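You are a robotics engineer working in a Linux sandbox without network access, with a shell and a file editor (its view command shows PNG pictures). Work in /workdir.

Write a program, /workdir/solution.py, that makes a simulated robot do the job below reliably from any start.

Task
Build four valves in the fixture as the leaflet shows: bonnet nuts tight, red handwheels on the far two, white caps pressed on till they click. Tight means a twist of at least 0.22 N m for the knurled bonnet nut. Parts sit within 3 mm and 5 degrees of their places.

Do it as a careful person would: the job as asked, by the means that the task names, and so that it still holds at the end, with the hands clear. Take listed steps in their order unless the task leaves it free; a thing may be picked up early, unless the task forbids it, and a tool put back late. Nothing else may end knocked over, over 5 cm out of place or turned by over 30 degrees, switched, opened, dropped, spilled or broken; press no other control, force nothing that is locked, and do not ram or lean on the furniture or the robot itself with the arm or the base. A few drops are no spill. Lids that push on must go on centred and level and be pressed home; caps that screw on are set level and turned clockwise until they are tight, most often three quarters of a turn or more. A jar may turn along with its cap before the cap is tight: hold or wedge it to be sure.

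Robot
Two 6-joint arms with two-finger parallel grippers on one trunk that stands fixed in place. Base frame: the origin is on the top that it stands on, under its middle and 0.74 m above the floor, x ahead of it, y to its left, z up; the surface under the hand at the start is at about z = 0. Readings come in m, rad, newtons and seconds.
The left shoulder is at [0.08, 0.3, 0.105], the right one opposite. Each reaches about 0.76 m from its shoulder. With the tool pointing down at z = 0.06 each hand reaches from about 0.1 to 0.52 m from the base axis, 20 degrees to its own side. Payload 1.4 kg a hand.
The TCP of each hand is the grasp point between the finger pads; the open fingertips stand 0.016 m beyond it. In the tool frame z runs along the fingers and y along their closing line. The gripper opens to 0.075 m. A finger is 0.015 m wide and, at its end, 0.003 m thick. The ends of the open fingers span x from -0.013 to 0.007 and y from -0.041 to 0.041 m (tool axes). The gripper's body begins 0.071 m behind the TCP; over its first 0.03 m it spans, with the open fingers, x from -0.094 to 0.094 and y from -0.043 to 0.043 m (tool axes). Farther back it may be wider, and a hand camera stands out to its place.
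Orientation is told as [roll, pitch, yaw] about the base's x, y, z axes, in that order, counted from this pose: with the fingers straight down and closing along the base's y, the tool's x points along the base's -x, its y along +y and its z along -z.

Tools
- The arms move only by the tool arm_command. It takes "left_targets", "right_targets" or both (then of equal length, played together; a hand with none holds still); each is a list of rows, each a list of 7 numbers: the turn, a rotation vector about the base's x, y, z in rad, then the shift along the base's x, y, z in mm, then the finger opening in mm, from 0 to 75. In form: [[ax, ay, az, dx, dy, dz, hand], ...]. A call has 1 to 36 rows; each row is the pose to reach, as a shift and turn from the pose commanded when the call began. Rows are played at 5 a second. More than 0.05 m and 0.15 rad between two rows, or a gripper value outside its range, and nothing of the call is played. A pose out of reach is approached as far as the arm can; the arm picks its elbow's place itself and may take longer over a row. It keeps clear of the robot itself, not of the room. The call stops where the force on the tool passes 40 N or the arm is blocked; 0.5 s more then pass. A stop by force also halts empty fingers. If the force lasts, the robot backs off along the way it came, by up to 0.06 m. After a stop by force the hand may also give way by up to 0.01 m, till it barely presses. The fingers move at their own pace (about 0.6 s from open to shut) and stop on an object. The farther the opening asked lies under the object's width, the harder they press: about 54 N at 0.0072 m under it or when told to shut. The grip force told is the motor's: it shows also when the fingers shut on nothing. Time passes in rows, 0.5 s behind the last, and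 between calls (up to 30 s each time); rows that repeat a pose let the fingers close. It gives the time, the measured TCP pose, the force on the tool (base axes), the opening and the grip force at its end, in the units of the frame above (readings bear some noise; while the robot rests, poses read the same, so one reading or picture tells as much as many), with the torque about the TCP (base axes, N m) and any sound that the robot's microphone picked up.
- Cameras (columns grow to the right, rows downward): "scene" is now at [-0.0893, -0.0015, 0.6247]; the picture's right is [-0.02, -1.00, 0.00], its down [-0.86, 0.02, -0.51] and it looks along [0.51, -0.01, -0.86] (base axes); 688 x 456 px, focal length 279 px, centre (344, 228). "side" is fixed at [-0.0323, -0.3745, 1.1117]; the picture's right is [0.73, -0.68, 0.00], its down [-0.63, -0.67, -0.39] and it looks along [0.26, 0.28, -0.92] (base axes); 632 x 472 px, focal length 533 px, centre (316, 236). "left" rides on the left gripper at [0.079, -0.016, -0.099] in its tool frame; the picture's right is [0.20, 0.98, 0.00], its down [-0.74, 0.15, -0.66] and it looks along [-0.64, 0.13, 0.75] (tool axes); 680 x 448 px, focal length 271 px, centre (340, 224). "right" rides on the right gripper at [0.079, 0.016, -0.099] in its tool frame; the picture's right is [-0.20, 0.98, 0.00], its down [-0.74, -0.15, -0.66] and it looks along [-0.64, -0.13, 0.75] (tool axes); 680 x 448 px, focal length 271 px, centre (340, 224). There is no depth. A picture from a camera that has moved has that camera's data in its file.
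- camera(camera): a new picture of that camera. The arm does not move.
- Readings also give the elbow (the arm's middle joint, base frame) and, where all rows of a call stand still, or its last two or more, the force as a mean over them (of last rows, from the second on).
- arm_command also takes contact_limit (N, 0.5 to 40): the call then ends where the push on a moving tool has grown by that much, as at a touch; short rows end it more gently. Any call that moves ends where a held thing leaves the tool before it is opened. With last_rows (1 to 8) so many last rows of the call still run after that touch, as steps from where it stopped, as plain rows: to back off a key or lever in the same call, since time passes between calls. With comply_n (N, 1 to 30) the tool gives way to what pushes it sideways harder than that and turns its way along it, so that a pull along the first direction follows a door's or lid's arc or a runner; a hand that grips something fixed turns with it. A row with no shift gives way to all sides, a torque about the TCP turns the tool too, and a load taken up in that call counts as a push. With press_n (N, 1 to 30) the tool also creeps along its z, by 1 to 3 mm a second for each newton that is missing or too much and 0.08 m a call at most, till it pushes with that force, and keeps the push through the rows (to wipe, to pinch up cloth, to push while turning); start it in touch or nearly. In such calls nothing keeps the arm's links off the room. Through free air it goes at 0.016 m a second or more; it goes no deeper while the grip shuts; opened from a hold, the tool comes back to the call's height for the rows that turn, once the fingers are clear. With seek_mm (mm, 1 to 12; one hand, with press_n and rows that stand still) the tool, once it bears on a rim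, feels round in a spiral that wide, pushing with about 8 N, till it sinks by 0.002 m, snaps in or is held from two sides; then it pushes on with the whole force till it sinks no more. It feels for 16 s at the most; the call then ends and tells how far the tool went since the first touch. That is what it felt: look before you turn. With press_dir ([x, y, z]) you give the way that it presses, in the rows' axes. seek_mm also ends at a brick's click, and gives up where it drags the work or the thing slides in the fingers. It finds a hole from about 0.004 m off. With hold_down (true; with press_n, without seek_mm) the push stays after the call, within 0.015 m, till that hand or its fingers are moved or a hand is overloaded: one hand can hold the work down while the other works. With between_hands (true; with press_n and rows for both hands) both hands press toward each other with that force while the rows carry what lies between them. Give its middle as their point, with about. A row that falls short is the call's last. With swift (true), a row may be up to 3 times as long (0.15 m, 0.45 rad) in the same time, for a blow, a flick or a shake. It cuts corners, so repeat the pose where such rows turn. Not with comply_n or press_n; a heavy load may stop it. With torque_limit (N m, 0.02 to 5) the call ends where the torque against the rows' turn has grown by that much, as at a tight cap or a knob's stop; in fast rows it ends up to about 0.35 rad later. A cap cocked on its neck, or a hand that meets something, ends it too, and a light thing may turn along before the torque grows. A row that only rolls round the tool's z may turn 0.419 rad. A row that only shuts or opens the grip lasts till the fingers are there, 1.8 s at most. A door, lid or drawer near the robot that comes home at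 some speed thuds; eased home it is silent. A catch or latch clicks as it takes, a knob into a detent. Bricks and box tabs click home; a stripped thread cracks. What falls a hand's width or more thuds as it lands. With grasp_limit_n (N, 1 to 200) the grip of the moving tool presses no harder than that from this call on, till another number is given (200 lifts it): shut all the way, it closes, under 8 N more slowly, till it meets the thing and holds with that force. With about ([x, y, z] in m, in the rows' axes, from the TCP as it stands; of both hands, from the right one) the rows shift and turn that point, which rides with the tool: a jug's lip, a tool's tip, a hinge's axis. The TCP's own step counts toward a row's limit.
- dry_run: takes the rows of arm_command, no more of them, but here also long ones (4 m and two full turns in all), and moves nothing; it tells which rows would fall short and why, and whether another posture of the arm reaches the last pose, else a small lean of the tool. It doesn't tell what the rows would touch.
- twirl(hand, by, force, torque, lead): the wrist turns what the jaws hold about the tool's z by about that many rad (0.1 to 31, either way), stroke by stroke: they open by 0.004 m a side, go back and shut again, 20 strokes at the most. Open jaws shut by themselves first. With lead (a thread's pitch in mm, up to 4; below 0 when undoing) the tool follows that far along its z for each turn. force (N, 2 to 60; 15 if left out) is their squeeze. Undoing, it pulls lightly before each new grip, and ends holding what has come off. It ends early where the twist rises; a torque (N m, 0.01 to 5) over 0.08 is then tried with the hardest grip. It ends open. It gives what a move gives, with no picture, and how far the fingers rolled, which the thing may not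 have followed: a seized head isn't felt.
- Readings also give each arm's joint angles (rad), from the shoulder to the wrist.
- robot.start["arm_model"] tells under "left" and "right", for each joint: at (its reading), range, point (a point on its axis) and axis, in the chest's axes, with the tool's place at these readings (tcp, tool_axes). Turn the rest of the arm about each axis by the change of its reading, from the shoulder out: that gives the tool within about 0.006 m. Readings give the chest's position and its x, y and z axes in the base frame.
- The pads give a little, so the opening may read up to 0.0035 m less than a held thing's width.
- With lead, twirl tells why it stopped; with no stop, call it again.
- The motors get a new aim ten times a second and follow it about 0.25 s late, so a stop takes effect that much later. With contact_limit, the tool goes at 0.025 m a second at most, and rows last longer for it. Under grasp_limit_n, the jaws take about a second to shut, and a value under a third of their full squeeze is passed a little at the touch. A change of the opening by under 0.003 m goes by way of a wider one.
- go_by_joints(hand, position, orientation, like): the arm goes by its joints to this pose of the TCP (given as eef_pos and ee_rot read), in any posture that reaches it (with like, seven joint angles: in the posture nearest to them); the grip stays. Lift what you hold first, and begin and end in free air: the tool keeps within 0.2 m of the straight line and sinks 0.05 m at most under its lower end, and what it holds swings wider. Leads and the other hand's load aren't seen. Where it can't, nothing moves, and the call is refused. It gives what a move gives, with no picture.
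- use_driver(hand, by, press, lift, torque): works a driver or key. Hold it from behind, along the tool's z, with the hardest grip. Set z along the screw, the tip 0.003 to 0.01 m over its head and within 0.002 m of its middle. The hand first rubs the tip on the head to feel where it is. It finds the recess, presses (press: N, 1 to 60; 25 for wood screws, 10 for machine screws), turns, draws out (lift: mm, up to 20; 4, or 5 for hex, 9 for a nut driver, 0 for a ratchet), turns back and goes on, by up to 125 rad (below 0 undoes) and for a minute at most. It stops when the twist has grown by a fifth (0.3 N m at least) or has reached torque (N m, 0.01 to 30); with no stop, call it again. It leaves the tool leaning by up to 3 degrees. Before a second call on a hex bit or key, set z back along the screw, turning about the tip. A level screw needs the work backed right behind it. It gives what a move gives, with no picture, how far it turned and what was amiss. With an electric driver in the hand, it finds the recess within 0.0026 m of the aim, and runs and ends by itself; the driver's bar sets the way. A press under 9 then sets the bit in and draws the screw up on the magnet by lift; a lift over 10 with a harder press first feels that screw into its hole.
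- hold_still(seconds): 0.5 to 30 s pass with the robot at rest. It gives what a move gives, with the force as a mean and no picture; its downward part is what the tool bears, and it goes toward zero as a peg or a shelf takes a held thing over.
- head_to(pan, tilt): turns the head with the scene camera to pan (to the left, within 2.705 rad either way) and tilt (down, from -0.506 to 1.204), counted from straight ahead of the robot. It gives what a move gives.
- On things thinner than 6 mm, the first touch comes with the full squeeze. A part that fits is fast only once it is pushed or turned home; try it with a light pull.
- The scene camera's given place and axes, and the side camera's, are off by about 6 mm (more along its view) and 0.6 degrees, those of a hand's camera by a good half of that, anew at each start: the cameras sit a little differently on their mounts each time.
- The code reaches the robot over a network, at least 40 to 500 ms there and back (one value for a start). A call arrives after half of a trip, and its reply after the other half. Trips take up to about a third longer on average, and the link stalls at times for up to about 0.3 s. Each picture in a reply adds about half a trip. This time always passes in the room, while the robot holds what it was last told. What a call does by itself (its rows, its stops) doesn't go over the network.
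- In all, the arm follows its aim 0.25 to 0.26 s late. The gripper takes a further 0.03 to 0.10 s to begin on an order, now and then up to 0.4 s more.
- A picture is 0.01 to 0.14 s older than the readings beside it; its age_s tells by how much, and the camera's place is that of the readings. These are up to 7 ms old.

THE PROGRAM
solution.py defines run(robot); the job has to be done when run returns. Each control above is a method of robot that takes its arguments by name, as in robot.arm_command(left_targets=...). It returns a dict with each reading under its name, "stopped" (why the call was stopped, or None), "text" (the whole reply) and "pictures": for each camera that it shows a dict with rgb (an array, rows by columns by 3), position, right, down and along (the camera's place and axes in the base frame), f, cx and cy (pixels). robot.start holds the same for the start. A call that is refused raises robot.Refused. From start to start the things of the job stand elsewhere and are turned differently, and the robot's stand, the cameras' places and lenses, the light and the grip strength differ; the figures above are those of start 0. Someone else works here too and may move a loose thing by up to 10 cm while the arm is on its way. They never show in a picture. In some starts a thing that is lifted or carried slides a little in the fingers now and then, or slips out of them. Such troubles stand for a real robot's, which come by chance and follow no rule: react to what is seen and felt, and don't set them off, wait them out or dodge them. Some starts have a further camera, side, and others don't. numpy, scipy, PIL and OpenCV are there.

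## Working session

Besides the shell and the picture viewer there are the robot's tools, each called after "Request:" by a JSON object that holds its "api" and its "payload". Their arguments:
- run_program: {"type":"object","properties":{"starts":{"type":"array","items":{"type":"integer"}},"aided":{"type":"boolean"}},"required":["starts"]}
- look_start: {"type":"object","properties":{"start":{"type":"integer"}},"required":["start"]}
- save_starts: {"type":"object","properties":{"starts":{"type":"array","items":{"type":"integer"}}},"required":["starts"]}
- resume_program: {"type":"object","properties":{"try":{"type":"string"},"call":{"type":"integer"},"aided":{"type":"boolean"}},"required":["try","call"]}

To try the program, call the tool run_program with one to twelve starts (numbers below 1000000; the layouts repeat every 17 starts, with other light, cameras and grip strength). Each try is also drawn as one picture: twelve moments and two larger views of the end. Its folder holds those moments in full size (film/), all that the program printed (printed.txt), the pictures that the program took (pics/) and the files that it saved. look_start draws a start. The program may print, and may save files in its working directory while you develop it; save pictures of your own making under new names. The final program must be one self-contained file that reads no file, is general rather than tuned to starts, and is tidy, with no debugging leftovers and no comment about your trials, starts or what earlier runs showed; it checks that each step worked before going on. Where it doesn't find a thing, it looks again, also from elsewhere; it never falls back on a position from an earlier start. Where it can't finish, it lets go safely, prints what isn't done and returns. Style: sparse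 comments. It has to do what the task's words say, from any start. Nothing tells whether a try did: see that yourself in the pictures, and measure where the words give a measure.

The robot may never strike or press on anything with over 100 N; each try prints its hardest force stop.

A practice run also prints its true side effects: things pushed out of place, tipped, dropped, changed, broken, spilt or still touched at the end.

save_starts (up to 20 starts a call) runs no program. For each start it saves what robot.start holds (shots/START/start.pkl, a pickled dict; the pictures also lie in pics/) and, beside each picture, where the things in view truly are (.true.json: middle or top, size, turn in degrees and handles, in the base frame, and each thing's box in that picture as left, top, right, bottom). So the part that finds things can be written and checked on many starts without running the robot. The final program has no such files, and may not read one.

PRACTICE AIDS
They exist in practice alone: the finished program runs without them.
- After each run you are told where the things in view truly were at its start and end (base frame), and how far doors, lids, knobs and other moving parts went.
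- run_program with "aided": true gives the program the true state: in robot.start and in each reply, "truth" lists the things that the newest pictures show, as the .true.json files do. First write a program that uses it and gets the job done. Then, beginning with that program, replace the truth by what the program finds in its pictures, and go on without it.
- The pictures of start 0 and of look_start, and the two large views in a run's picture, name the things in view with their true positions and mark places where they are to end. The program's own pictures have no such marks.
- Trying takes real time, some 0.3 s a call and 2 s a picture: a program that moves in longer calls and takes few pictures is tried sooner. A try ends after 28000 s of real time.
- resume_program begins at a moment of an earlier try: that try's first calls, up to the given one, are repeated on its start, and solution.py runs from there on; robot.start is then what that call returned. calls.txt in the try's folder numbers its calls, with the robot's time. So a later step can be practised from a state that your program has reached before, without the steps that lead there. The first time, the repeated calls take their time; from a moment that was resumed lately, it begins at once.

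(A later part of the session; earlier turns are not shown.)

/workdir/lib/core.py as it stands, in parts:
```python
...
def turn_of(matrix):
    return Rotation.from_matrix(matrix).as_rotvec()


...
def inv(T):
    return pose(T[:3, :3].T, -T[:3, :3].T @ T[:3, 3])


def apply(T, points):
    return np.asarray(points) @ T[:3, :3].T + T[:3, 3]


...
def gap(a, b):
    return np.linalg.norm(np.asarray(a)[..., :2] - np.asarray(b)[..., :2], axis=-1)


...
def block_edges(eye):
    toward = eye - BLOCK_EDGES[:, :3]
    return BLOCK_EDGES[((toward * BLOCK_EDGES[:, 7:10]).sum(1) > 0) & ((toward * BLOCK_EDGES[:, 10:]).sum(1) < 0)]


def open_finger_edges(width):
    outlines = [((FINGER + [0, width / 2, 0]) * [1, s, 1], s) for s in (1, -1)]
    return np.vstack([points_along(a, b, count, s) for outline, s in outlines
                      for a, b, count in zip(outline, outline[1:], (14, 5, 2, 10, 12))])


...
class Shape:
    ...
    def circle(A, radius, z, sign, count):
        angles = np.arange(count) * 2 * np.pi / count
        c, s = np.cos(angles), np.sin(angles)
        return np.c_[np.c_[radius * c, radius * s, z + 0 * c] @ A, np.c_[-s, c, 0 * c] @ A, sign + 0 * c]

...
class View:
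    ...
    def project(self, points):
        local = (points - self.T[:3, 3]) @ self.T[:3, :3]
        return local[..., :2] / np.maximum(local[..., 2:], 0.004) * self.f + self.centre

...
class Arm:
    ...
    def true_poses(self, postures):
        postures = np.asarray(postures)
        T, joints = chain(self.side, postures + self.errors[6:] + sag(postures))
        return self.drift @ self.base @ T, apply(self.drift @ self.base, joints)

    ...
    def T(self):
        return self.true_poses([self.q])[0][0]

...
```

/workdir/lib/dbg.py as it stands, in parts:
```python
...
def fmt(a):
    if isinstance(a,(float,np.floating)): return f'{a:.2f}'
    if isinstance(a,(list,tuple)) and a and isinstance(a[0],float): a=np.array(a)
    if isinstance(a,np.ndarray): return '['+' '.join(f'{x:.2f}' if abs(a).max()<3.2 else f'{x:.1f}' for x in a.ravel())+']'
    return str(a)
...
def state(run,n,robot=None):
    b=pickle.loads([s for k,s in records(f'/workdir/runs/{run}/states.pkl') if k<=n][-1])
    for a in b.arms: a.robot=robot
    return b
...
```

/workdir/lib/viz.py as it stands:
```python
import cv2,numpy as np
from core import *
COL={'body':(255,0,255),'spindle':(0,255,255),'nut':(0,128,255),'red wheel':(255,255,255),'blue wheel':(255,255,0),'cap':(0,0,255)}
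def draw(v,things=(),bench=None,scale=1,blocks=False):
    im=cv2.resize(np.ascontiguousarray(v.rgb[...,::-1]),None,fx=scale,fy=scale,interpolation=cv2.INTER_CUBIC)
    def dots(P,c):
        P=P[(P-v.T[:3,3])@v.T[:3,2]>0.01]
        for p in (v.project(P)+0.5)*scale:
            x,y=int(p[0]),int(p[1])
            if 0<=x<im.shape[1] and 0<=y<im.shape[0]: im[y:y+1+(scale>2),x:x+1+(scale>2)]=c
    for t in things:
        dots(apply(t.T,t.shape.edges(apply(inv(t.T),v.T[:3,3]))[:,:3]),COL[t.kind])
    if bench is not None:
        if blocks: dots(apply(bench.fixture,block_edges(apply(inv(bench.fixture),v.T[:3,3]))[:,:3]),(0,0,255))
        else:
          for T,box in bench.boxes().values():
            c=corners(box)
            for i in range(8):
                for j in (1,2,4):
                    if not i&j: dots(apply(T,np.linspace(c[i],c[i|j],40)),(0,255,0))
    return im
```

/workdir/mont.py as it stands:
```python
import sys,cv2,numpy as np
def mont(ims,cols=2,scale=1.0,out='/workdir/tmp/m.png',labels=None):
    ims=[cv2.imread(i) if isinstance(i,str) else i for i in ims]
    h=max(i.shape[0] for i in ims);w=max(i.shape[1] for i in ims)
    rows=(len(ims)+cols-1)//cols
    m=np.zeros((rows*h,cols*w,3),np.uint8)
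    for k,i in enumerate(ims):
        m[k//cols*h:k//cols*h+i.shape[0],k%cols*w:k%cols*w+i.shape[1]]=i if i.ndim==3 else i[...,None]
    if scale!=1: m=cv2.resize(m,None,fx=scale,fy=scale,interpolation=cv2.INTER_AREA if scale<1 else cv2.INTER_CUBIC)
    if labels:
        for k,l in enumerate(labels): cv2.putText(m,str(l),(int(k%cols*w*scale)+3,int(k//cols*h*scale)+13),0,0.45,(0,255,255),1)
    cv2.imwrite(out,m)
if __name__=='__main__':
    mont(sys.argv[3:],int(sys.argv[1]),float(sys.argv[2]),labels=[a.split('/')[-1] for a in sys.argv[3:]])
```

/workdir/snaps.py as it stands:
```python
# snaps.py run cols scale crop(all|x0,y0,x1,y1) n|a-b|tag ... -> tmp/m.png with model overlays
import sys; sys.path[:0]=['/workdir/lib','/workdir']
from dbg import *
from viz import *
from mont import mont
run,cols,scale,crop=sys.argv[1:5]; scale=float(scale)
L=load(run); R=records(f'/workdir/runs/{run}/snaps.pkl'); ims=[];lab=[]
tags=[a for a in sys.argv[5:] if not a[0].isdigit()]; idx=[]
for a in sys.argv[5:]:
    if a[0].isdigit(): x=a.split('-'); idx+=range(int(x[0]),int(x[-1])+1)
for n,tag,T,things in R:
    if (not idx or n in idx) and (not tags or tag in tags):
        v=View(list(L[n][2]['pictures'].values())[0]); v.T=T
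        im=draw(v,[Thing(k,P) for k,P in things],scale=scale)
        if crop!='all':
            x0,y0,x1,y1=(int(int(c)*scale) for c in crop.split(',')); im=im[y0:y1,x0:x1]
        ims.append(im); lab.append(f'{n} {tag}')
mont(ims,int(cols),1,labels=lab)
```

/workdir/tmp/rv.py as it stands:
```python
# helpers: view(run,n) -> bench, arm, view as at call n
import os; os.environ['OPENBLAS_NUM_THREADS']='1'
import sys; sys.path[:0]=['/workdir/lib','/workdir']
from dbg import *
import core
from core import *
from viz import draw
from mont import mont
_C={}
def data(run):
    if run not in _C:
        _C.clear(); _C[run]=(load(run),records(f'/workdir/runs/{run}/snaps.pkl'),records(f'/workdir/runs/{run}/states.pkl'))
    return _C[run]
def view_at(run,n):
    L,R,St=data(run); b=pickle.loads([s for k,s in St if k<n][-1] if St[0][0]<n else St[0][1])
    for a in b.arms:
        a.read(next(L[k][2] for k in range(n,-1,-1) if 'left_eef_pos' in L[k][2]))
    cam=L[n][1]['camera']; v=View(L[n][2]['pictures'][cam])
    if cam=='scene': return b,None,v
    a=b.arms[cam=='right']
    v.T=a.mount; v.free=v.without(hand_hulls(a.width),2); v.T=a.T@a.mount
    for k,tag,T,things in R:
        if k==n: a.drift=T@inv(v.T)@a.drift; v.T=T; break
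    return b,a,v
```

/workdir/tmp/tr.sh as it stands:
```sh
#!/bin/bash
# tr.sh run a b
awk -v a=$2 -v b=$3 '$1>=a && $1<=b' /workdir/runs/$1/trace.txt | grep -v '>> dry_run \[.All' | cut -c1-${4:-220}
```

```bash
cd /workdir; grep -E "FETCH|FASTEN|PUSH|TROUBLE|GIVING|SEARCH|plan" runs/023_start67/trace.txt | cut -c1-120 | head -150
```

```text
86 FETCH right body [108.6 -465.0 25.3]
93 plan 3 [268.7 -208.9 26.6] lean 0.20 0.21 tilt 0.77 0.00
100 TROUBLE the body slipped out of the fingers
108 FETCH right body [108.3 -461.3 24.4]
114 plan 3 [268.7 -208.9 26.6] lean 0.20 0.21 tilt 0.77 0.00
135 FETCH right body [142.5 -152.4 23.3]
141 plan 2 [268.0 -98.9 26.6] lean 0.20 0.20 tilt 0.32 0.00
161 FETCH right body [189.4 -331.7 26.6]
167 plan 0 [364.0 -98.3 26.6] lean 0.10 0.10 tilt 0.50 0.00
186 FETCH right body [290.5 202.8 26.8]
190 plan None [120.0 -60.0 12.4] lean 0.47 0.48 tilt 0.32 0.00
198 TROUBLE the body slipped out of the fingers
205 FETCH left body [295.9 254.6 13.5]
209 plan None [360.0 360.0 12.4] lean -0.38 0.86 tilt 82.24 0.00
221 FETCH left body [362.6 358.7 25.5]
224 plan None [140.0 0.0 12.4] lean 0.20 0.19 tilt 0.55 0.00
239 FETCH right body [140.1 2.2 25.5]
247 plan 1 [364.7 -208.3 26.6] lean 0.20 0.20 tilt 0.55 0.00
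269 FETCH left spindle [512.1 62.8 32.0]
273 plan 2 [268.0 -98.9 43.3] lean 0.38 0.38 tilt 0.06 0.00
282 TROUBLE the fingers did not close on the spindle
289 FETCH left spindle [233.0 16.9 31.8]
292 plan 2 [268.0 -98.9 43.3] lean 0.20 0.19 tilt 0.08 0.00
300 TROUBLE the fingers did not close on the spindle
309 FETCH left spindle [273.6 -40.3 31.8]
312 plan 2 [268.0 -98.9 43.3] lean 0.20 0.19 tilt 0.13 0.00
317 TROUBLE the hand is blocked
324 FETCH left spindle [412.3 23.1 37.0]
327 plan 2 [268.0 -98.9 43.3] lean 0.20 0.19 tilt 0.08 0.00
332 TROUBLE the hand is blocked
338 FETCH left spindle [520.8 68.7 33.8]
341 plan 2 [268.0 -98.9 43.3] lean 0.38 0.38 tilt 0.06 0.00
348 TROUBLE the fingers did not close on the spindle
355 FETCH left spindle [231.2 13.5 32.2]
358 plan 2 [268.0 -98.9 43.3] lean 0.20 0.19 tilt 0.08 0.00
363 TROUBLE the hand is blocked
371 FETCH left spindle [274.0 -40.1 31.5]
374 plan 2 [268.0 -98.9 43.3] lean 0.20 0.19 tilt 0.11 0.00
379 TROUBLE the hand is blocked
385 FETCH left spindle [404.8 33.4 35.6]
389 plan 2 [268.0 -98.9 43.3] lean 0.20 0.19 tilt 0.34 0.00
412 FETCH left spindle [522.9 73.1 34.3]
416 plan 0 [364.0 -98.3 43.3] lean 0.38 0.38 tilt 0.10 0.00
442 FETCH right spindle [231.7 12.4 32.3]
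446 plan 3 [268.7 -208.9 43.3] lean 0.20 0.19 tilt 0.06 0.00
464 FETCH right spindle [273.1 -37.2 32.4]
467 plan 1 [364.7 -208.3 43.3] lean 0.20 0.20 tilt 0.16 0.00
487 FETCH right nut [380.3 -354.0 9.0]
490 plan 3 [268.7 -208.9 63.0] lean 0.20 0.19 tilt 0.05 0.00
508 FASTEN right nut [268.4 -209.1 71.7]
552 FETCH right nut [278.8 -496.9 8.7]
555 plan 2 [268.0 -98.9 63.0] lean 0.20 0.19 tilt 0.07 0.00
598 FASTEN right nut [267.7 -99.8 71.5]
642 FETCH right nut [283.0 -413.5 8.5]
648 plan 1 [364.7 -208.3 63.0] lean 0.20 0.19 tilt 0.05 0.00
762 FASTEN right nut [364.2 -208.2 71.4]
805 FETCH right nut [450.5 -89.7 8.7]
809 plan 0 [364.0 -98.3 63.0] lean 0.20 0.19 tilt 0.03 0.00
956 TROUBLE the nut does not go into its seat
967 FETCH right nut [139.4 -2.7 9.0]
973 plan 0 [364.0 -98.3 63.0] lean 0.20 0.19 tilt 0.03 0.00
1004 FASTEN right nut [363.9 -98.6 71.5]
1051 FETCH right red wheel [284.4 -622.4 6.5]
1054 plan 1 [364.7 -208.3 83.2] lean 0.20 0.19 tilt 0.12 0.00
1071 FETCH right red wheel [457.9 -247.7 8.2]
1074 plan 0 [364.0 -98.3 83.2] lean 0.20 0.19 tilt 0.19 0.00
1094 FETCH right blue wheel [446.6 -419.9 6.7]
1097 plan 3 [268.7 -208.9 83.2] lean 0.20 0.19 tilt 0.12 0.00
1099 TROUBLE the blue wheel is not between the fingers
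1105 FETCH right blue wheel [409.6 -383.1 7.3]
1108 plan 3 [268.7 -208.9 83.2] lean 0.20 0.19 tilt 0.14 0.00
1127 FETCH right blue wheel [586.9 -589.6 7.3]
1131 plan None [140.0 0.0 0.0] lean 0.56 0.55 tilt 0.37 0.00
1150 FETCH right blue wheel [140.1 -1.4 7.0]
1157 plan 2 [268.0 -98.9 83.2] lean 0.20 0.19 tilt 0.09 0.00
1177 FETCH left cap [360.9 249.9 7.5]
1181 plan 2 [268.0 -98.9 96.5] lean 0.29 0.29 tilt 0.12 0.00
1185 TROUBLE the hand is blocked
1191 FETCH left cap [370.8 174.3 7.6]
1194 plan 2 [268.0 -98.9 96.5] lean 0.29 0.29 tilt 0.08 0.00
1199 TROUBLE the hand is blocked
1205 FETCH right cap [466.1 -171.7 7.3]
1209 plan 3 [268.7 -208.9 96.5] lean 0.20 0.20 tilt 0.03 0.00
1225 FETCH left cap [51.9 60.1 6.7]
1231 plan 2 [268.0 -98.9 96.5] lean 0.38 0.38 tilt 0.08 0.00
1235 TROUBLE the hand is blocked
1240 FETCH left cap [356.4 260.3 7.2]
1243 plan 2 [268.0 -98.9 96.5] lean 0.29 0.29 tilt 0.10 0.00
1247 TROUBLE the hand is blocked
1254 FETCH left cap [372.5 170.2 7.5]
1257 plan 2 [268.0 -98.9 96.5] lean 0.29 0.29 tilt 0.10 0.00
1261 TROUBLE the hand is blocked
1267 FETCH left cap [356.3 260.6 7.2]
1270 plan 2 [268.0 -98.9 96.5] lean 0.29 0.29 tilt 0.08 0.00
1274 TROUBLE the hand is blocked
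1281 FETCH left cap [372.4 170.1 7.7]
1284 plan 2 [268.0 -98.9 96.5] lean 0.29 0.29 tilt 0.08 0.00
1288 TROUBLE the hand is blocked
1295 FETCH left cap [43.6 50.5 7.5]
1301 plan 2 [268.0 -98.9 96.5] lean 0.47 0.47 tilt 0.22 0.00
1306 TROUBLE the hand is blocked
1312 FETCH right cap [297.4 -463.6 7.2]
1316 TROUBLE the part is not where it was seen
1323 FETCH left cap [356.3 260.5 7.3]
1327 plan 2 [268.0 -98.9 96.5] lean 0.29 0.29 tilt 0.11 0.00
1331 TROUBLE the hand is blocked
1338 FETCH left cap [369.0 175.2 7.6]
1341 plan 2 [268.0 -98.9 96.5] lean 0.29 0.29 tilt 0.10 0.00
1346 TROUBLE the hand is blocked
1353 FETCH left cap [43.0 49.9 8.2]
1359 plan 2 [268.0 -98.9 96.5] lean 0.47 0.47 tilt 0.33 0.00
1364 TROUBLE the hand is blocked
1369 FETCH right cap [299.4 -467.9 7.2]
1373 TROUBLE the part is not where it was seen
1380 FETCH left cap [356.4 260.2 7.6]
1384 plan 2 [268.0 -98.9 96.5] lean 0.29 0.29 tilt 0.11 0.00
1388 TROUBLE the hand is blocked
1394 FETCH left cap [369.2 175.6 7.8]
1397 plan 2 [268.0 -98.9 96.5] lean 0.29 0.29 tilt 0.08 0.00
1401 TROUBLE the hand is blocked
1407 FETCH left cap [43.2 50.1 8.1]
1412 plan 2 [268.0 -98.9 96.5] lean 0.47 0.47 tilt 0.41 0.00
1418 TROUBLE the hand is blocked
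1424 FETCH right cap [297.5 -463.4 7.2]
1427 TROUBLE the part is not where it was seen
1434 FETCH left cap [356.4 260.4 7.3]
1438 plan 2 [268.0 -98.9 96.5] lean 0.29 0.29 tilt 0.11 0.00
1442 TROUBLE the hand is blocked
1449 FETCH left cap [369.1 175.8 7.7]
1452 plan 2 [268.0 -98.9 96.5] lean 0.29 0.29 tilt 0.10 0.00
1456 TROUBLE the hand is blocked
1462 FETCH left cap [42.9 50.9 7.9]
1468 plan 2 [268.0 -98.9 96.5] lean 0.47 0.46 tilt 0.46 0.00
1474 TROUBLE the hand is blocked
1480 FETCH right cap [297.8 -464.6 7.2]
1483 TROUBLE the part is not where it was seen
1489 FETCH left cap [362.3 252.3 7.6]
1493 plan 2 [268.0 -98.9 96.5] lean 0.29 0.29 tilt 0.13 0.00
1497 TROUBLE the hand is blocked
1503 FETCH left cap [370.7 173.6 7.6]
1506 plan 2 [268.0 -98.9 96.5] lean 0.29 0.29 tilt 0.09 0.00
1510 TROUBLE the hand is blocked
1517 FETCH left cap [42.9 50.7 7.7]
1522 plan 2 [268.0 -98.9 96.5] lean 0.47 0.46 tilt 0.54 0.00
1528 TROUBLE the hand is blocked
1533 FETCH right cap [299.2 -471.8 7.2]
1537 TROUBLE the part is not where it was seen
1544 FETCH left cap [356.1 260.5 7.6]
1548 plan 2 [268.0 -98.9 96.5] lean 0.29 0.29 tilt 0.09 0.00
1553 TROUBLE the hand is blocked
```

```bash
cd /workdir; bash tmp/tr.sh 023_start67 205 332 | grep -v ">>" | cut -c1-150;  bash tmp/tr.sh 023_start67 1177 1200 | grep -v ">>"| cut -c1-150; python3 snaps.py 023_start67 3 0.9 all 209-232 289-316 1177-1185; cd tmp;  python3 - <<'EOF'
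from rv import *
b=state('023_start67',300)
for a in b.arms: print(a.side,a.errors,(inv(a.told_mount)@a.mount)[:3,3]*1000,turn_of((inv(a.told_mount)@a.mount)[:3,:3]),len(a.sightings))
EOF
```

```text
205 FETCH left body [295.9 254.6 13.5]
208 hover body True body [295.9 254.6 13.5] [-11.2 2.2 1.0] 0.81 tilt 82.24
209 plan None [360.0 360.0 12.4] lean -0.38 0.86 tilt 82.24 0.00
211 close look [0.50 0.10 -1.25] -1.23 0.51
213 grip 26.10 [-0.14 0.16 0.26] [0.34 0.24 0.57 -0.57 -0.40 1.18]
214 held [-0.73 -0.69 2.02] 0.79 1.44 0.45
217 hold 0.56 0.59  [-0.07 0.63 0.32] [0.00 -0.01 0.01]
219 sink 12.60 [2.50 0.35 -0.32] [-5.5 1.2 3.3] [-0.50 -0.11 -0.00]
221 FETCH left body [362.6 358.7 25.5]
223 hover body True body [362.6 358.7 25.5] [3.7 -8.7 -0.3] 0.97 tilt 0.55
224 plan None [140.0 0.0 12.4] lean 0.20 0.19 tilt 0.55 0.00
226 close look [0.45 -1.16 -0.48] -0.88 0.62
228 grip 26.70 [-0.75 -0.45 -0.15] [0.16 0.29 0.22 -0.51 -0.23 -1.13]
229 held [1.96 2.96 -1.43] -1.74 0.01 0.53
233 hold 0.51 0.54  [0.15 0.76 0.62] [-0.00 0.00 0.01]
235 sink 5.93 [-0.3 -0.0 -5.0] [1.80 -1.80 0.50] [-0.18 0.46 -0.00]
236 sink 3.40 [0.55 0.22 -2.53] [1.4 -1.3 4.2] [-0.18 0.46 -0.00]
237 sink 3.49 [-0.21 -0.11 0.08] [0.4 -1.6 3.8] [-0.18 0.46 -0.00]
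239 FETCH right body [140.1 2.2 25.5]
245 hover body True body [140.1 2.2 25.5] [-4.0 1.6 -0.8] 1.00 tilt 0.55
247 plan 1 [364.7 -208.3 26.6] lean 0.20 0.20 tilt 0.55 0.00
249 close look [0.34 1.08 -0.89] -1.81 0.67
251 grip 27.80 [-0.07 -0.21 -0.86] [1.33 0.17 0.33 -0.75 0.04 -0.05]
252 held [0.08 0.30 -0.72] -1.97 0.02 0.61
256 sight [-0.84 0.55 -0.91]
256 hold 0.46 0.69 SLID [-0.09 0.49 -1.41] [-0.03 -0.04 -0.10]
261 aligned 0 [0.00 0.00 0.00] [0.7 0.4 15.7]
262 sink 16.55 [-2.2 -0.9 -7.2] [1.40 0.90 -1.30] [-0.35 -0.12 -0.00]
263 sink 10.28 [0.5 -0.2 -6.3] [6.2 2.4 -0.4] [-0.35 -0.12 -0.00]
264 sink 8.10 [-0.50 -0.11 -2.18] [6.6 3.0 2.6] [-0.35 -0.12 -0.00]
265 sink 7.87 [-0.10 0.38 -0.23] [1.30 2.30 2.30] [-0.35 -0.12 -0.00]
265 sunk [-1.20 -0.35 -0.14] [-1.22 -0.75 0.09]
269 sight [0.58 -0.06 -0.27]
269 mounted body 1 [-0.71 -0.29 -0.54] 0.00 0.69 199
269 FETCH left spindle [512.1 62.8 32.0]
272 hover spindle True spindle [512.1 62.8 32.0] [8.3 3.5 2.1] 1.09 tilt 0.06
273 plan 2 [268.0 -98.9 43.3] lean 0.38 0.38 tilt 0.06 0.00
277 close look [0.02 2.56 0.06] 2.15 0.77
282 grip 24.40 [-1.74 2.64 -1.27] [-0.41 0.91 -0.68 -0.55 -0.10 -0.04]
282 TROUBLE the fingers did not close on the spindle
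289 FETCH left spindle [233.0 16.9 31.8]
291 hover spindle True spindle [233.0 16.9 31.8] [1.1 -3.7 0.3] 0.94 tilt 0.08
292 plan 2 [268.0 -98.9 43.3] lean 0.20 0.19 tilt 0.08 0.00
295 close look [-0.12 0.13 -0.42] -0.36 0.82
300 grip 20.60 [0.36 -0.73 1.84] [-0.93 0.27 0.28 -0.70 -0.09 -0.05]
300 TROUBLE the fingers did not close on the spindle
309 FETCH left spindle [273.6 -40.3 31.8]
311 hover spindle True spindle [273.6 -40.3 31.8] [-3.4 -2.2 0.7] 0.92 tilt 0.13
312 plan 2 [268.0 -98.9 43.3] lean 0.20 0.19 tilt 0.13 0.00
314 close look [1.31 0.11 0.37] 0.78 0.79
317 TROUBLE the hand is blocked
324 FETCH left spindle [412.3 23.1 37.0]
326 hover spindle True spindle [412.3 23.1 37.0] [6.0 10.8 -5.2] 0.91 tilt 0.08
327 plan 2 [268.0 -98.9 43.3] lean 0.20 0.19 tilt 0.08 0.00
330 close look [4.7 -5.0 -0.7] -0.84 0.38
332 TROUBLE the hand is blocked
1177 sight [0.44 -0.19 0.22]
1177 mounted blue wheel 2 [-0.96 -0.46 -0.20] 0.00 0.92 80
1177 FETCH left cap [360.9 249.9 7.5]
1180 hover cap True cap [360.9 249.9 7.5] [0.5 7.0 -0.2] 1.19 tilt 0.12
1181 plan 2 [268.0 -98.9 96.5] lean 0.29 0.29 tilt 0.12 0.00
1183 close look [0.11 0.46 0.34] 0.45 0.98
1185 TROUBLE the hand is blocked
1191 FETCH left cap [370.8 174.3 7.6]
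1193 hover cap True cap [370.8 174.3 7.6] [-5.0 3.2 -0.1] 1.20 tilt 0.08
1194 plan 2 [268.0 -98.9 96.5] lean 0.29 0.29 tilt 0.08 0.00
1197 close look [1.15 0.78 -0.24] 0.05 1.00
1199 TROUBLE the hand is blocked
left [-0.002 -0.015  0.003 -0.028 -0.011  0.008 -0.    -0.001 -0.002 -0.059  0.046 -0.065] [-4.88  -0.338  4.914] [ 0.    -0.003  0.001] 6
right [ 0.006 -0.021  0.011  0.01   0.     0.001  0.003  0.007  0.004  0.046 -0.033 -0.007] [-1.425  1.599 -1.994] [-0.005 -0.     0.002] 6
```

View /workdir/tmp/m.png

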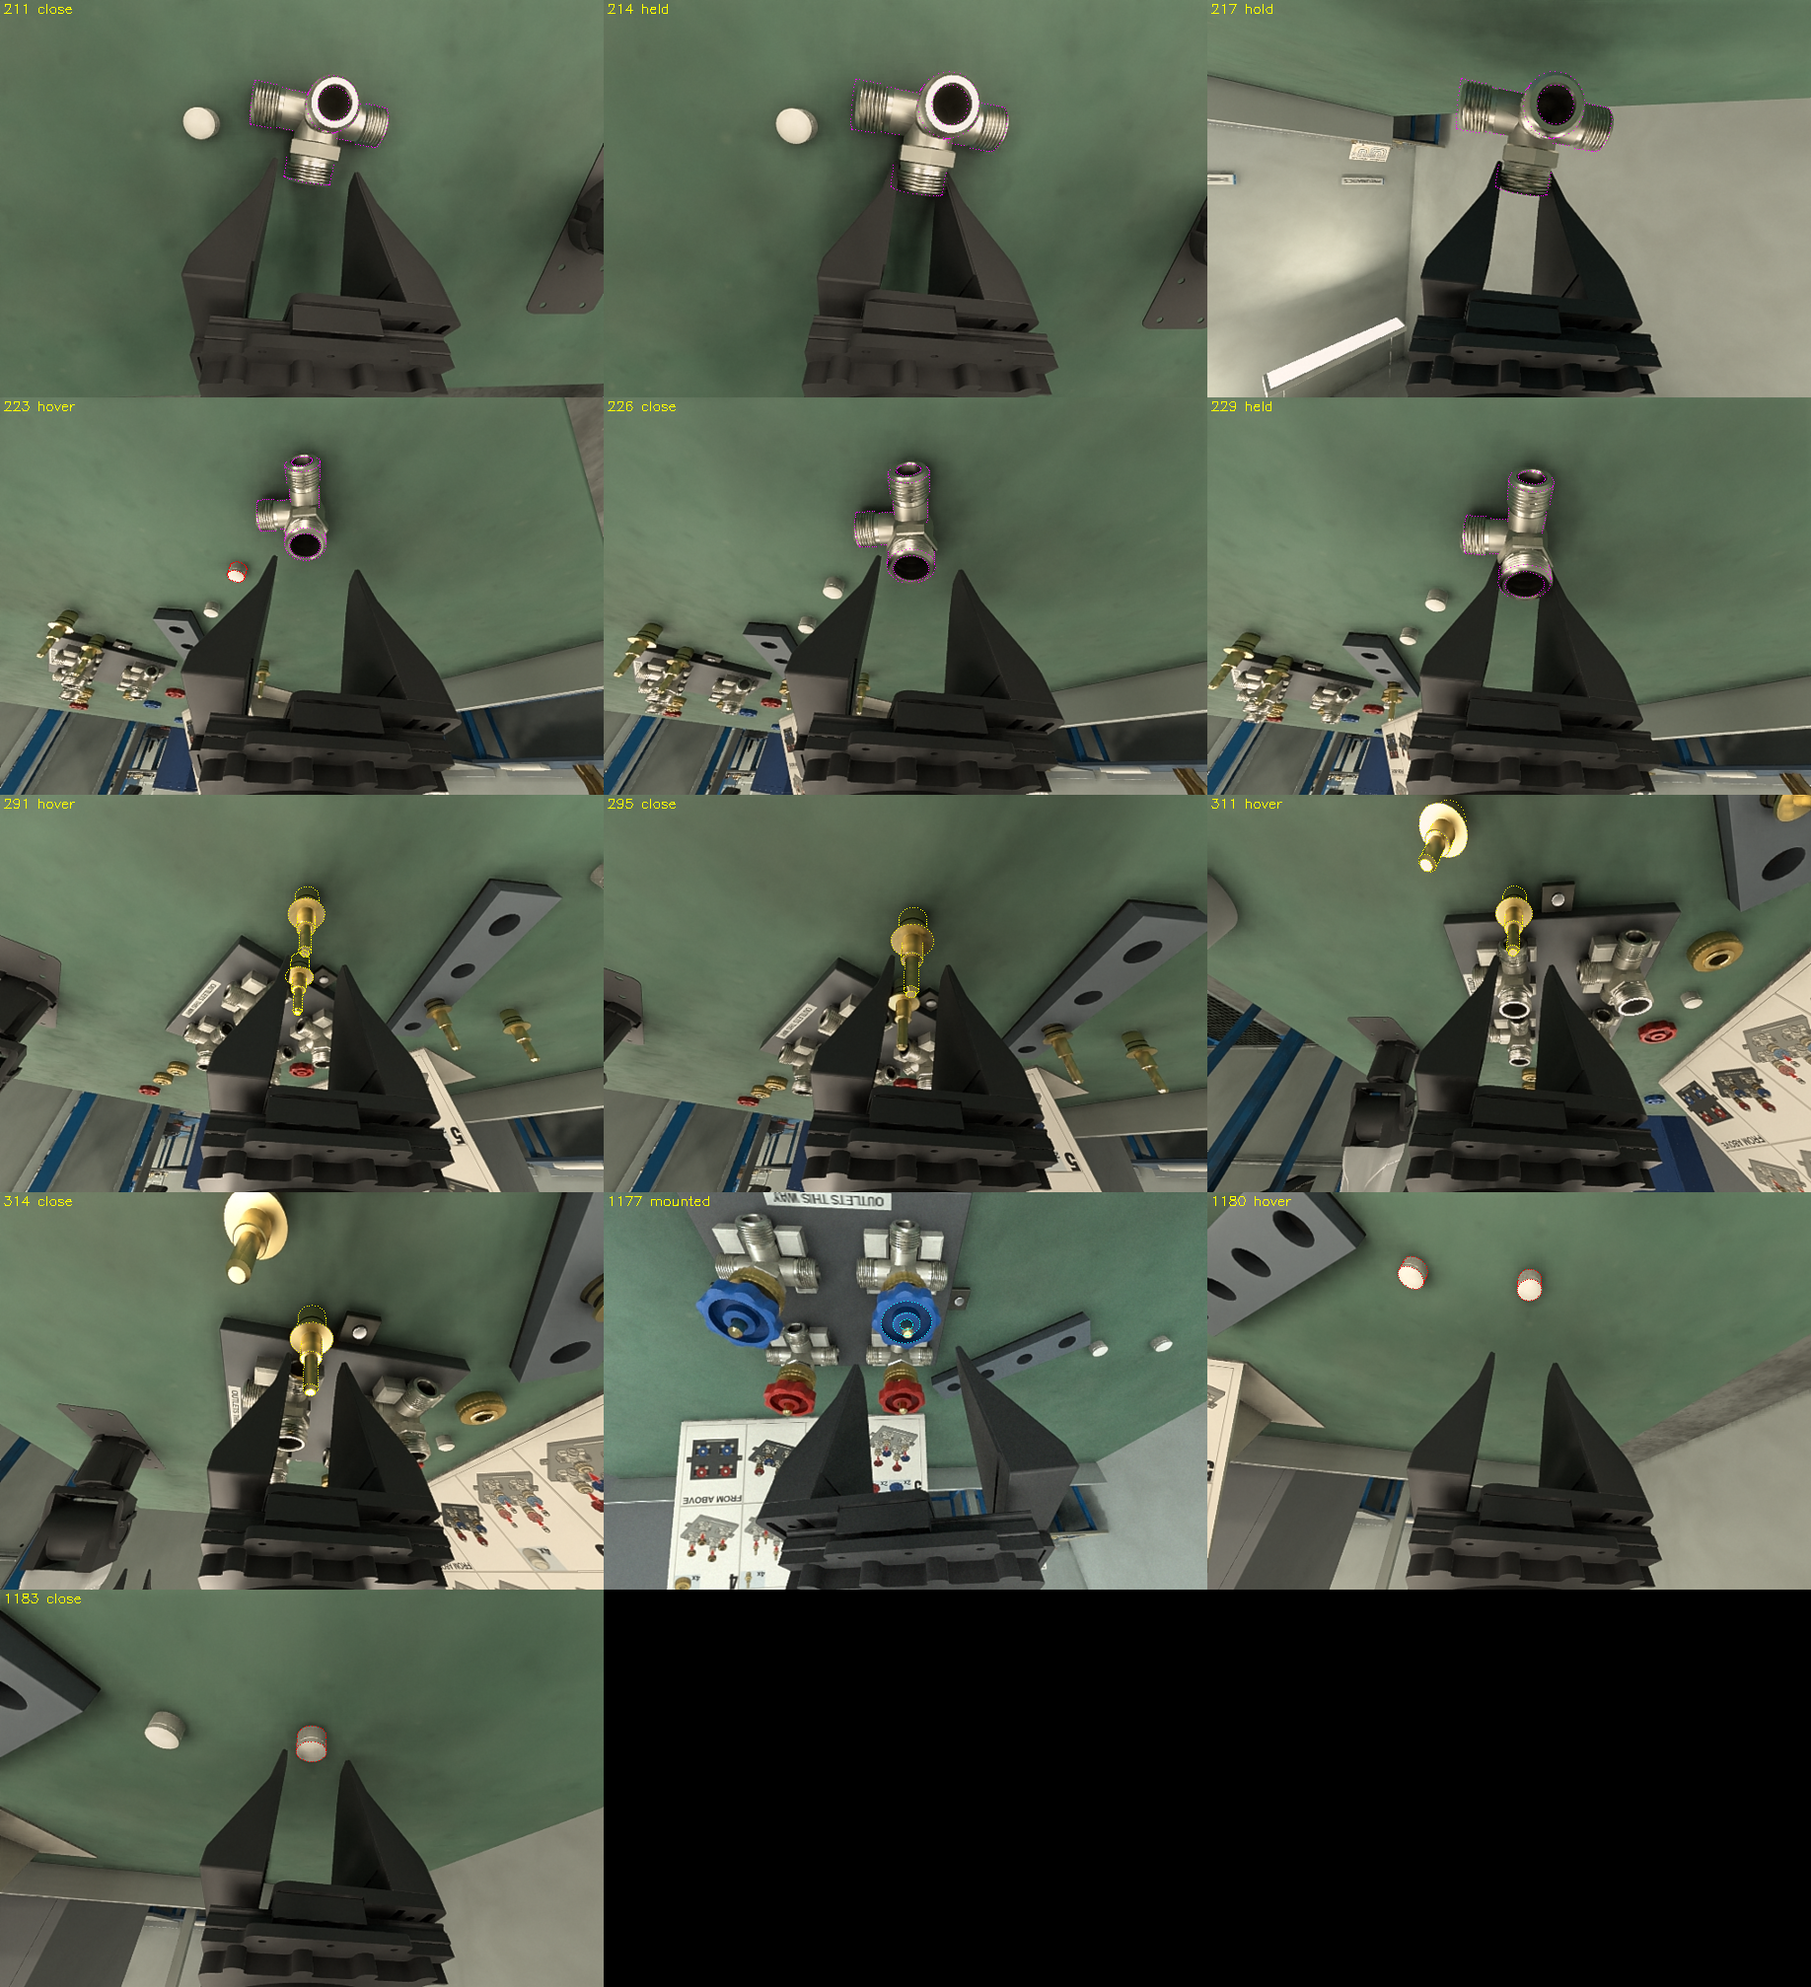

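```bash
cd /workdir; bash tmp/tr.sh 023_start67 385 442 | grep -vE ">>|sink " | cut -c1-150; cd tmp; cat > k1.py <<'EOF'
from rv import *
import glob
for d in sorted(glob.glob('/workdir/runs/02[23]_*')+glob.glob('/workdir/runs/019_*')):
    run=d.split('/')[-1]; b=state(run,130)
    for a in b.arms:
        a.drift=np.eye(4)
        q,seen=(np.array(c) for c in zip(*a.sightings)); T=a.true_poses(q)[0]
        r=turn_of(T[:,:3,:3]@seen[:,:3,:3].transpose(0,2,1)); p=(T-seen)[:,:3,3]
        dist=gap((T@a.mount)[:,:3,3],b.fixture[:3,3])
        print(run[:3],run[9:].ljust(2),a.side[0],'fy %4.0f'%(b.fixture[1,3]*1000*a.outward),np.round(a.errors*1000).astype(int),'mount',fmt((inv(a.told_mount)@a.mount)[:3,3]*1000),'res %.1f mrad %.1f mm'%(np.abs(r).max()*1000,np.abs(p).max()*1000),'dist %.0f-%.0f'%(dist.min()*1000,dist.max()*1000))
EOF
python3 k1.py
```

```text
385 FETCH left spindle [404.8 33.4 35.6]
388 hover spindle True spindle [404.8 33.4 35.6] [4.6 -7.7 0.7] 0.97 tilt 0.34
389 plan 2 [268.0 -98.9 43.3] lean 0.20 0.19 tilt 0.34 0.00
392 close look [0.25 0.69 0.05] 4.30 0.74
397 grip 11.60 [-0.7 -1.9 3.4] [-0.61 0.76 -0.48 -0.41 -0.11 -0.12]
398 held [3.3 2.2 -1.1] 2.85 0.05 0.55
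401 sight [-3.18 1.55 -1.67]
401 hold 0.69 0.80  [0.83 -0.01 0.37] [-0.00 0.00 0.00]
401 mounted body 2 [0.02 -1.10 -0.02] 0.00 0.52 121
405 aligned 0 [0.00 0.00 0.00] [0.3 -0.1 25.5]
409 sunk [-0.06 -0.38 -1.07] [0.09 -0.45 -0.82]
412 sight [-1.33 -0.28 1.02]
412 mounted spindle 2 [-0.53 -0.79 -0.44] 0.00 0.74 99
412 FETCH left spindle [522.9 73.1 34.3]
415 hover spindle True spindle [522.9 73.1 34.3] [-4.4 4.6 0.1] 1.13 tilt 0.10
416 plan 0 [364.0 -98.3 43.3] lean 0.38 0.38 tilt 0.10 0.00
418 close look [0.21 0.97 -0.05] 2.31 0.79
423 grip 11.60 [1.2 -1.6 3.7] [-0.40 0.86 -0.61 -0.60 -0.11 -0.05]
424 held [3.03 2.87 1.12] 3.05 0.01 0.75
427 sight [-3.9 0.2 -2.4]
427 hold 0.69 0.78  [0.27 -0.06 -0.05] [0.00 0.00 -0.00]
427 mounted body 0 [-1.13 0.49 -0.00] 0.00 0.59 157
428 aligned 0 [0.00 0.00 0.00] [-0.1 0.6 25.7]
430 sunk [-1.4 -0.9 21.7] [-1.5 -0.8 21.7]
435 aligned 1 [0.50 0.00 0.00] [1.4 0.4 26.4]
439 sunk [3.8 -0.6 0.0] [3.5 -0.1 0.4]
442 sight [-1.33 -1.00 0.64]
442 mounted spindle 0 [0.18 0.08 -0.27] 0.00 0.80 106
442 FETCH right spindle [231.7 12.4 32.3]
019 19 l fy   55 [  6 -10  12  -9   7   0   4  -8  -2 -36 -14  36] mount [1.77 -1.30 -1.28] res 3.7 mrad 1.3 mm dist 47-491
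019 19 r fy  -55 [ -5 -21  -1   1   6   4   0   8   4 -23  16  43] mount [-0.4 0.8 -4.7] res 3.6 mrad 1.0 mm dist 60-511
019 22 l fy   52 [  3 -23  -4  -7   4   4  -1   8   1 -35  -7  12] mount [0.3 -0.3 4.4] res 5.5 mrad 1.5 mm dist 51-488
019 22 r fy  -52 [ -1 -19 -16   0  -3   1  -4   6  -1  18  41 -40] mount [1.1 -4.4 -8.4] res 5.1 mrad 0.9 mm dist 36-509
019 24 l fy  155 [ -1 -21   7  10   6   0   2   9   1  43  -3  11] mount [2.02 0.60 0.84] res 4.3 mrad 0.8 mm dist 79-383
019 24 r fy -155 [ -3 -20  11  16   8   2   4   5   4  53 -20 -12] mount [2.1 3.4 -2.6] res 5.6 mrad 0.9 mm dist 79-604
019 26 l fy -252 [  4 -24   0  12  -6   4  -1  10   3  20  19   4] mount [-2.23 -1.59 2.74] res 6.1 mrad 2.3 mm dist 206-725
019 26 r fy  252 [ -1 -12  -5   8  -4   0  -2   1  -1   1  23  24] mount [1.17 1.55 -0.02] res 8.4 mrad 1.3 mm dist 86-329
019 28 l fy   48 [  2 -17   0   5  -2   1   0   0   3   4   0  -6] mount [0.7 -3.5 2.9] res 6.5 mrad 1.5 mm dist 49-486
019 28 r fy  -48 [ -2 -23   0  15   2   1   0  11   2  47 -13  22] mount [0.38 1.30 2.71] res 4.8 mrad 0.9 mm dist 71-500
019 33 l fy -155 [  5 -15 -12 -15 -13   2  -4  -4  -4 -58  49 -57] mount [-1.31 -0.00 -1.28] res 7.6 mrad 1.8 mm dist 133-636
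019 33 r fy  155 [  5 -21   3  10  -1   1   1   7   6  45 -35 -10] mount [-1.4 -0.1 6.3] res 3.5 mrad 1.2 mm dist 67-426
019 34 l fy  -46 [  1 -18  -3  14   1   4  -1   4   0 -31  14 -29] mount [0.7 3.1 3.6] res 6.2 mrad 1.2 mm dist 73-533
019 34 r fy   46 [  0 -11   7  38   9  -2   3   3   1  80 -33  34] mount [-1.63 -1.04 -0.06] res 7.1 mrad 1.6 mm dist 79-523
019 35 l fy   99 [  3 -12   6  -1   3   2   2   3  -1 -34 -35 -11] mount [1.9 -1.3 6.1] res 3.6 mrad 1.2 mm dist 69-538
019 35 r fy  -99 [ -5 -16   1  20   2   0   0   2   3  51  -3  26] mount [1.78 0.86 1.91] res 3.8 mrad 1.1 mm dist 23-540
019 37 l fy   49 [  4 -17   6 -10   2   2   2   1   0 -32 -13  52] mount [0.43 1.03 3.12] res 4.0 mrad 1.6 mm dist 52-485
019 37 r fy  -49 [  0 -26   5  -5   0   6   1  13   3 -24 -11 -13] mount [1.15 -1.71 -1.80] res 4.1 mrad 0.9 mm dist 63-507
019 38 l fy  254 [  2  -6   8   6   3   0   2  -5   1 -17  -6 -12] mount [3.6 0.1 3.6] res 2.9 mrad 1.0 mm dist 39-443
019 38 r fy -254 [  2 -15   8   6   8   3   3   6   0 -42 -20  -1] mount [0.11 -0.63 3.11] res 5.6 mrad 1.6 mm dist 178-558
019 44 l fy -252 [  5 -22  -7   7  -5   6  -2  13   0   2  21  -5] mount [-0.89 -2.76 -0.56] res 5.6 mrad 2.8 mm dist 211-477
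019 44 r fy  252 [  0 -15  -4  -3   1   2  -1   5  -1 -24 -11  46] mount [-4.6 -1.2 -3.6] res 7.9 mrad 0.7 mm dist 44-377
019 5  l fy   58 [  2 -25   4   1   8   4   2  11  -2 -29  -8   7] mount [-1.41 0.56 2.81] res 7.6 mrad 1.5 mm dist 47-487
019 5  r fy  -58 [ -2 -14  -7  13   2   0  -1   2   2  17  39 -48] mount [1.31 -0.43 -2.99] res 5.9 mrad 1.0 mm dist 72-502
022 20 l fy   42 [  3 -20   2  -3  -6   3   0   6  -2 -32 -12  51] mount [0.3 1.8 4.0] res 6.1 mrad 2.2 mm dist 50-485
022 20 r fy  -42 [  1 -25   3   1  -7   4   0  12   2 -24 -11 -14] mount [1.30 -0.18 1.73] res 3.2 mrad 1.0 mm dist 53-504
022 23 l fy   42 [  2 -18 -10  -7 -10   3  -4   2   0 -46  29  22] mount [1.6 0.4 -5.7] res 5.8 mrad 1.4 mm dist 59-495
022 23 r fy  -42 [ -1 -11   3  -5  -3   3   0   3   5 -20 -23  41] mount [2.52 -0.03 -2.83] res 3.1 mrad 1.6 mm dist 59-506
022 25 l fy  151 [  2 -12   7  -2   5   2   2   3  -1 -24 -37  -5] mount [0.1 4.2 0.2] res 4.2 mrad 1.3 mm dist 41-500
022 25 r fy -151 [ -1  -9  -1  -6  -2   2  -1  -1   1 -40  19   1] mount [1.45 0.04 -0.96] res 5.0 mrad 1.4 mm dist 94-527
022 27 l fy -249 [ 11 -24  -6   6   1   6  -1   5   0   2  12 -12] mount [0.2 -0.3 4.5] res 6.2 mrad 1.8 mm dist 209-728
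022 27 r fy  249 [  0 -14  -2  -6   5   2   0   5  -5 -20 -13  44] mount [2.8 -1.4 -5.5] res 3.7 mrad 1.1 mm dist 48-372
022 29 l fy   55 [  5 -12  -3  11   2   2  -1   5  -2   0   1 -81] mount [0.77 -0.11 1.42] res 4.9 mrad 1.0 mm dist 40-489
022 29 r fy  -55 [   2  -25    0   11    4    2    0   10    0   -2  -18 -126] mount [-0.82 -0.47 -1.29] res 5.8 mrad 0.6 mm dist 78-501
022 30 l fy   53 [  3 -20  11   1   4   1   3   3   1   9 -23 -30] mount [-1.65 -0.79 -2.99] res 5.3 mrad 1.4 mm dist 47-486
022 30 r fy  -53 [ -4 -12   9 -15   5   2   3  -1   3 -77 -12   5] mount [1.2 1.4 -8.6] res 5.7 mrad 2.0 mm dist 61-512
022 31 l fy  108 [  8  -7  18  21  15  -4   6  -5  -4  77 -57  11] mount [-0.5 2.3 -9.2] res 4.3 mrad 1.7 mm dist 44-507
022 31 r fy -108 [ -2 -12   0  -3  10   2   1  -3   5 -47   6  67] mount [-0.47 0.53 -0.46] res 4.1 mrad 1.1 mm dist 94-558
022 32 l fy -154 [  7 -22   0 -14  -4   4  -1   9  -1 -25 -10 -27] mount [0.07 -2.39 1.59] res 5.9 mrad 1.6 mm dist 151-633
022 32 r fy  154 [  0 -26   4  -5  -1   5   1  13   6   8 -20  27] mount [-3.3 4.6 9.1] res 4.7 mrad 1.6 mm dist 65-430
022 39 l fy   52 [  2 -25   2 -11   2   4   1  12   0 -32  -5   9] mount [0.5 2.6 -6.3] res 3.5 mrad 1.7 mm dist 54-492
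022 39 r fy  -52 [ -2 -14  -8  -1  -5   0  -2   4   1  16  40 -50] mount [-3.9 -2.3 -4.3] res 6.1 mrad 1.0 mm dist 70-508
022 47 l fy   58 [  6 -19   4   4  10   0   2   1   0   9 -23 -26] mount [0.9 2.9 -6.8] res 6.9 mrad 0.9 mm dist 45-489
022 47 r fy  -58 [ -3 -11   2 -17  10   2   2  -1   2 -78  -9  10] mount [0.67 -1.09 -2.60] res 7.0 mrad 2.0 mm dist 62-512
022 48 l fy  103 [  4  -9  11   4  10  -4   4  -3   0  72 -55  15] mount [0.47 3.00 1.34] res 3.2 mrad 1.5 mm dist 38-532
022 48 r fy -103 [ -5 -14  -6 -25   6   3  -1  -3   4 -48   7  66] mount [-0.3 2.9 4.0] res 7.6 mrad 1.0 mm dist 24-524
022 56 l fy   60 [  1 -25   8   5   9   3   3   9  -3 -26  -6  11] mount [1.2 -1.2 4.6] res 7.9 mrad 1.8 mm dist 46-487
022 56 r fy  -60 [ -2 -14  -1  20   2   1   0   3   1  18  40 -43] mount [-3.3 2.6 -2.2] res 3.6 mrad 1.1 mm dist 65-505
023 51 l fy  -55 [ -1 -18  -7   2  -8   3  -3   6   3 -35  16 -25] mount [1.7 0.1 6.3] res 3.1 mrad 1.3 mm dist 72-535
023 51 r fy   55 [  1 -13   1  24   0  -3   0   5  -4  83 -29  37] mount [-3.5 -2.4 -1.5] res 6.2 mrad 1.1 mm dist 79-528
023 52 l fy  103 [  4 -14   5   0   7   2   2   3  -3 -32 -34  -7] mount [1.01 0.85 0.83] res 5.3 mrad 1.2 mm dist 66-537
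023 52 r fy -103 [ -5 -13   2  22   7  -3   1  -2  -5  61  -6  26] mount [-3.9 -0.6 -1.1] res 6.3 mrad 1.9 mm dist 29-546
023 53 l fy   54 [  4 -12   1  -2   6   0   1  -7  -1 -36 -11  42] mount [3.6 -2.7 -3.4] res 7.4 mrad 1.0 mm dist 47-493
023 53 r fy  -54 [ -5 -21  -6   3   4   3  -1   6   4 -23  16  39] mount [-1.46 -0.01 1.00] res 5.7 mrad 1.2 mm dist 63-506
023 55 l fy  252 [  1  -9   7 -13   2   2   2   1   0 -19  -6  -9] mount [0.72 -1.30 -2.52] res 4.2 mrad 1.6 mm dist 64-362
023 55 r fy -252 [ -1 -14   7 -15   5   3   2   6  -1 -41 -23  -3] mount [4.0 0.0 -6.7] res 5.7 mrad 1.6 mm dist 190-484
023 58 l fy  142 [ -1 -23  -3  17  -8   0  -2   7   3  43  -1  18] mount [-1.5 -4.5 9.5] res 5.6 mrad 0.7 mm dist 60-378
023 58 r fy -142 [ -1 -20  -2  15  -7   2  -1   7   0  54 -10   0] mount [-3.4 0.4 4.2] res 8.6 mrad 1.3 mm dist 120-410
023 60 l fy -249 [  8 -23   0   5  -1   3   0   9  -3  23  13  -7] mount [2.31 1.45 -2.01] res 3.7 mrad 1.2 mm dist 210-730
023 60 r fy  249 [-1 -9 -6 -1 -1  0 -1  1 -2  4 21 18] mount [3.6 0.1 -0.0] res 8.2 mrad 0.8 mm dist 45-362
023 61 l fy -253 [  8 -26   7  -1  -8   3   1   4  -5  12  14  -9] mount [-0.85 0.19 0.66] res 7.3 mrad 1.5 mm dist 208-728
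023 61 r fy  253 [ -1 -13  10  -6  -1   2   2   4  -3 -22 -15  37] mount [-1.5 -2.7 9.9] res 6.3 mrad 1.0 mm dist 83-332
023 62 l fy   40 [  2 -17   8  -2 -11   1   1   0   2   4  -3 -13] mount [1.2 -2.0 -4.2] res 5.0 mrad 0.9 mm dist 16-490
023 62 r fy  -40 [ -2 -22   7  11  -6   1   1  11   0  49 -14  26] mount [-1.6 0.3 3.6] res 3.7 mrad 1.9 mm dist 68-500
023 65 l fy   93 [  3  -9  16  25  -2  -4   4  -1  -4  76 -54  17] mount [-2.08 -0.74 -1.54] res 3.9 mrad 1.5 mm dist 42-428
023 65 r fy  -93 [ -2 -14  -2  -1  -5   2  -1   1   3 -46   7  66] mount [1.0 2.0 4.5] res 4.8 mrad 1.2 mm dist 38-556
023 67 l fy -154 [ -2 -15   3 -28 -11   8   0  -1  -2 -59  46 -65] mount [-4.9 -0.3 4.9] res 4.8 mrad 7.1 mm dist 124-635
023 67 r fy  154 [  6 -21  11  10   0   1   3   7   4  46 -33  -7] mount [-1.42 1.60 -1.99] res 11.6 mrad 1.0 mm dist 50-431
023 73 l fy   51 [  1 -23  -5  -7   2   5  -1  11   3 -35  -2  16] mount [-0.21 -0.92 0.36] res 7.4 mrad 1.3 mm dist 46-491
023 73 r fy  -51 [ -2 -16 -12   1  -4   0  -3   3  -2  20  39 -47] mount [-3.9 -0.0 -11.9] res 3.1 mrad 0.7 mm dist 55-510
023 78 l fy -250 [  7 -22  -5   8  -1   5  -1   8   0   1  17  -8] mount [2.67 0.23 -1.59] res 7.3 mrad 1.5 mm dist 214-734
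023 78 r fy  250 [ -1 -15  -2  -3   3   2   0   5  -2 -23 -12  44] mount [0.21 1.09 2.84] res 5.9 mrad 1.3 mm dist 83-334
```

```bash
cd /workdir/tmp; cat ../lib/viz.py ../lib/mont.py 2>/dev/null | head -40; cat > k2.py <<'EOF'
from rv import *
run=sys.argv[1]; side=sys.argv[2]
L,R,St=data(run); b=state(run,130); a=b.arms[side=='right']; a.drift=np.eye(4)
q,seen=(np.array(c) for c in zip(*a.sightings)); T=a.true_poses(q)[0]
print(np.c_[q,turn_of(T[:,:3,:3]@seen[:,:3,:3].transpose(0,2,1))*1000,(T-seen)[:,:3,3]*1000,gap((T@a.mount)[:,:3,3],b.fixture[:3,3])*1000])
ns=[n for n in range(1,86) if L[n][0]=='camera' and L[n][1]['camera']==side]
print(ns)
ims=[]
for n in ns[:12]:
    _,a2,v=view_at(run,n); im=L[n][2]['pictures'][side]['rgb'].copy(); im=cv2.resize(im,None,fx=1.3,fy=1.3)
    for P,c in ((apply(a2.T,open_finger_edges(a2.width)[:,:3]),(255,0,0)),(apply(b.fixture,block_edges(apply(inv(b.fixture),v.T[:3,3]))[:,:3]),(255,255,0))):
        for u in (v.project(P)+0.5)*1.3-0.5: cv2.circle(im,tuple(int(x*8) for x in u),6,c,-1,cv2.LINE_AA,3)
    cv2.putText(im,str(n),(5,20),0,0.7,(255,255,0),2); ims.append(im)
ims=ims[:8]
while len(ims)%2: ims.append(ims[0]*0)
cv2.imwrite('m.png',np.vstack([np.hstack(ims[k:k+2]) for k in range(0,len(ims),2)])[...,::-1])
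EOF
python3 k2.py 023_start67 left
```

```text
import cv2,numpy as np
from core import *
COL={'body':(255,0,255),'spindle':(0,255,255),'nut':(0,128,255),'red wheel':(255,255,255),'blue wheel':(255,255,0),'cap':(0,0,255)}
def draw(v,things=(),bench=None,scale=1,blocks=False):
    im=cv2.resize(np.ascontiguousarray(v.rgb[...,::-1]),None,fx=scale,fy=scale,interpolation=cv2.INTER_CUBIC)
    def dots(P,c):
        P=P[(P-v.T[:3,3])@v.T[:3,2]>0.01]
        for p in (v.project(P)+0.5)*scale:
            x,y=int(p[0]),int(p[1])
            if 0<=x<im.shape[1] and 0<=y<im.shape[0]: im[y:y+1+(scale>2),x:x+1+(scale>2)]=c
    for t in things:
        dots(apply(t.T,t.shape.edges(apply(inv(t.T),v.T[:3,3]))[:,:3]),COL[t.kind])
    if bench is not None:
        if blocks: dots(apply(bench.fixture,block_edges(apply(inv(bench.fixture),v.T[:3,3]))[:,:3]),(0,0,255))
        else:
          for T,box in bench.boxes().values():
            c=corners(box)
            for i in range(8):
                for j in (1,2,4):
                    if not i&j: dots(apply(T,np.linspace(c[i],c[i|j],40)),(0,255,0))
    return im
[[ -1.184  -0.011   0.15   -0.386  -0.01    1.63   -0.896  -3.661  -0.664  -0.066   3.957  -2.063 285.437]
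 [ -0.941   0.577  -0.78   -0.132  -0.045   0.96   -1.204   0.339   2.381   4.004   4.802  -1.032 154.368]
 [ -0.555   0.196  -0.251  -0.129   0.001  -0.156  -1.037  -0.435   3.784   2.621   2.168   0.007 341.049]
 [  0.381   0.003  -0.006  -0.256  -0.267  -1.275  -0.785  -0.237   3.718   0.253  -1.536   0.332 634.748]
 [ -0.914  -0.184   0.284  -0.433  -0.28   -1.227   1.03    0.699  -4.799  -4.298  -6.47    0.738 318.057]
 [ -1.307   0.499  -0.368  -0.41    0.099  -1.19    2.377   2.335   0.528  -2.982  -7.146   1.522 124.189]]
[2, 4, 6, 24, 27, 29, 31, 32, 34, 35, 37, 39, 41, 42, 44, 46, 48, 50, 52]
```

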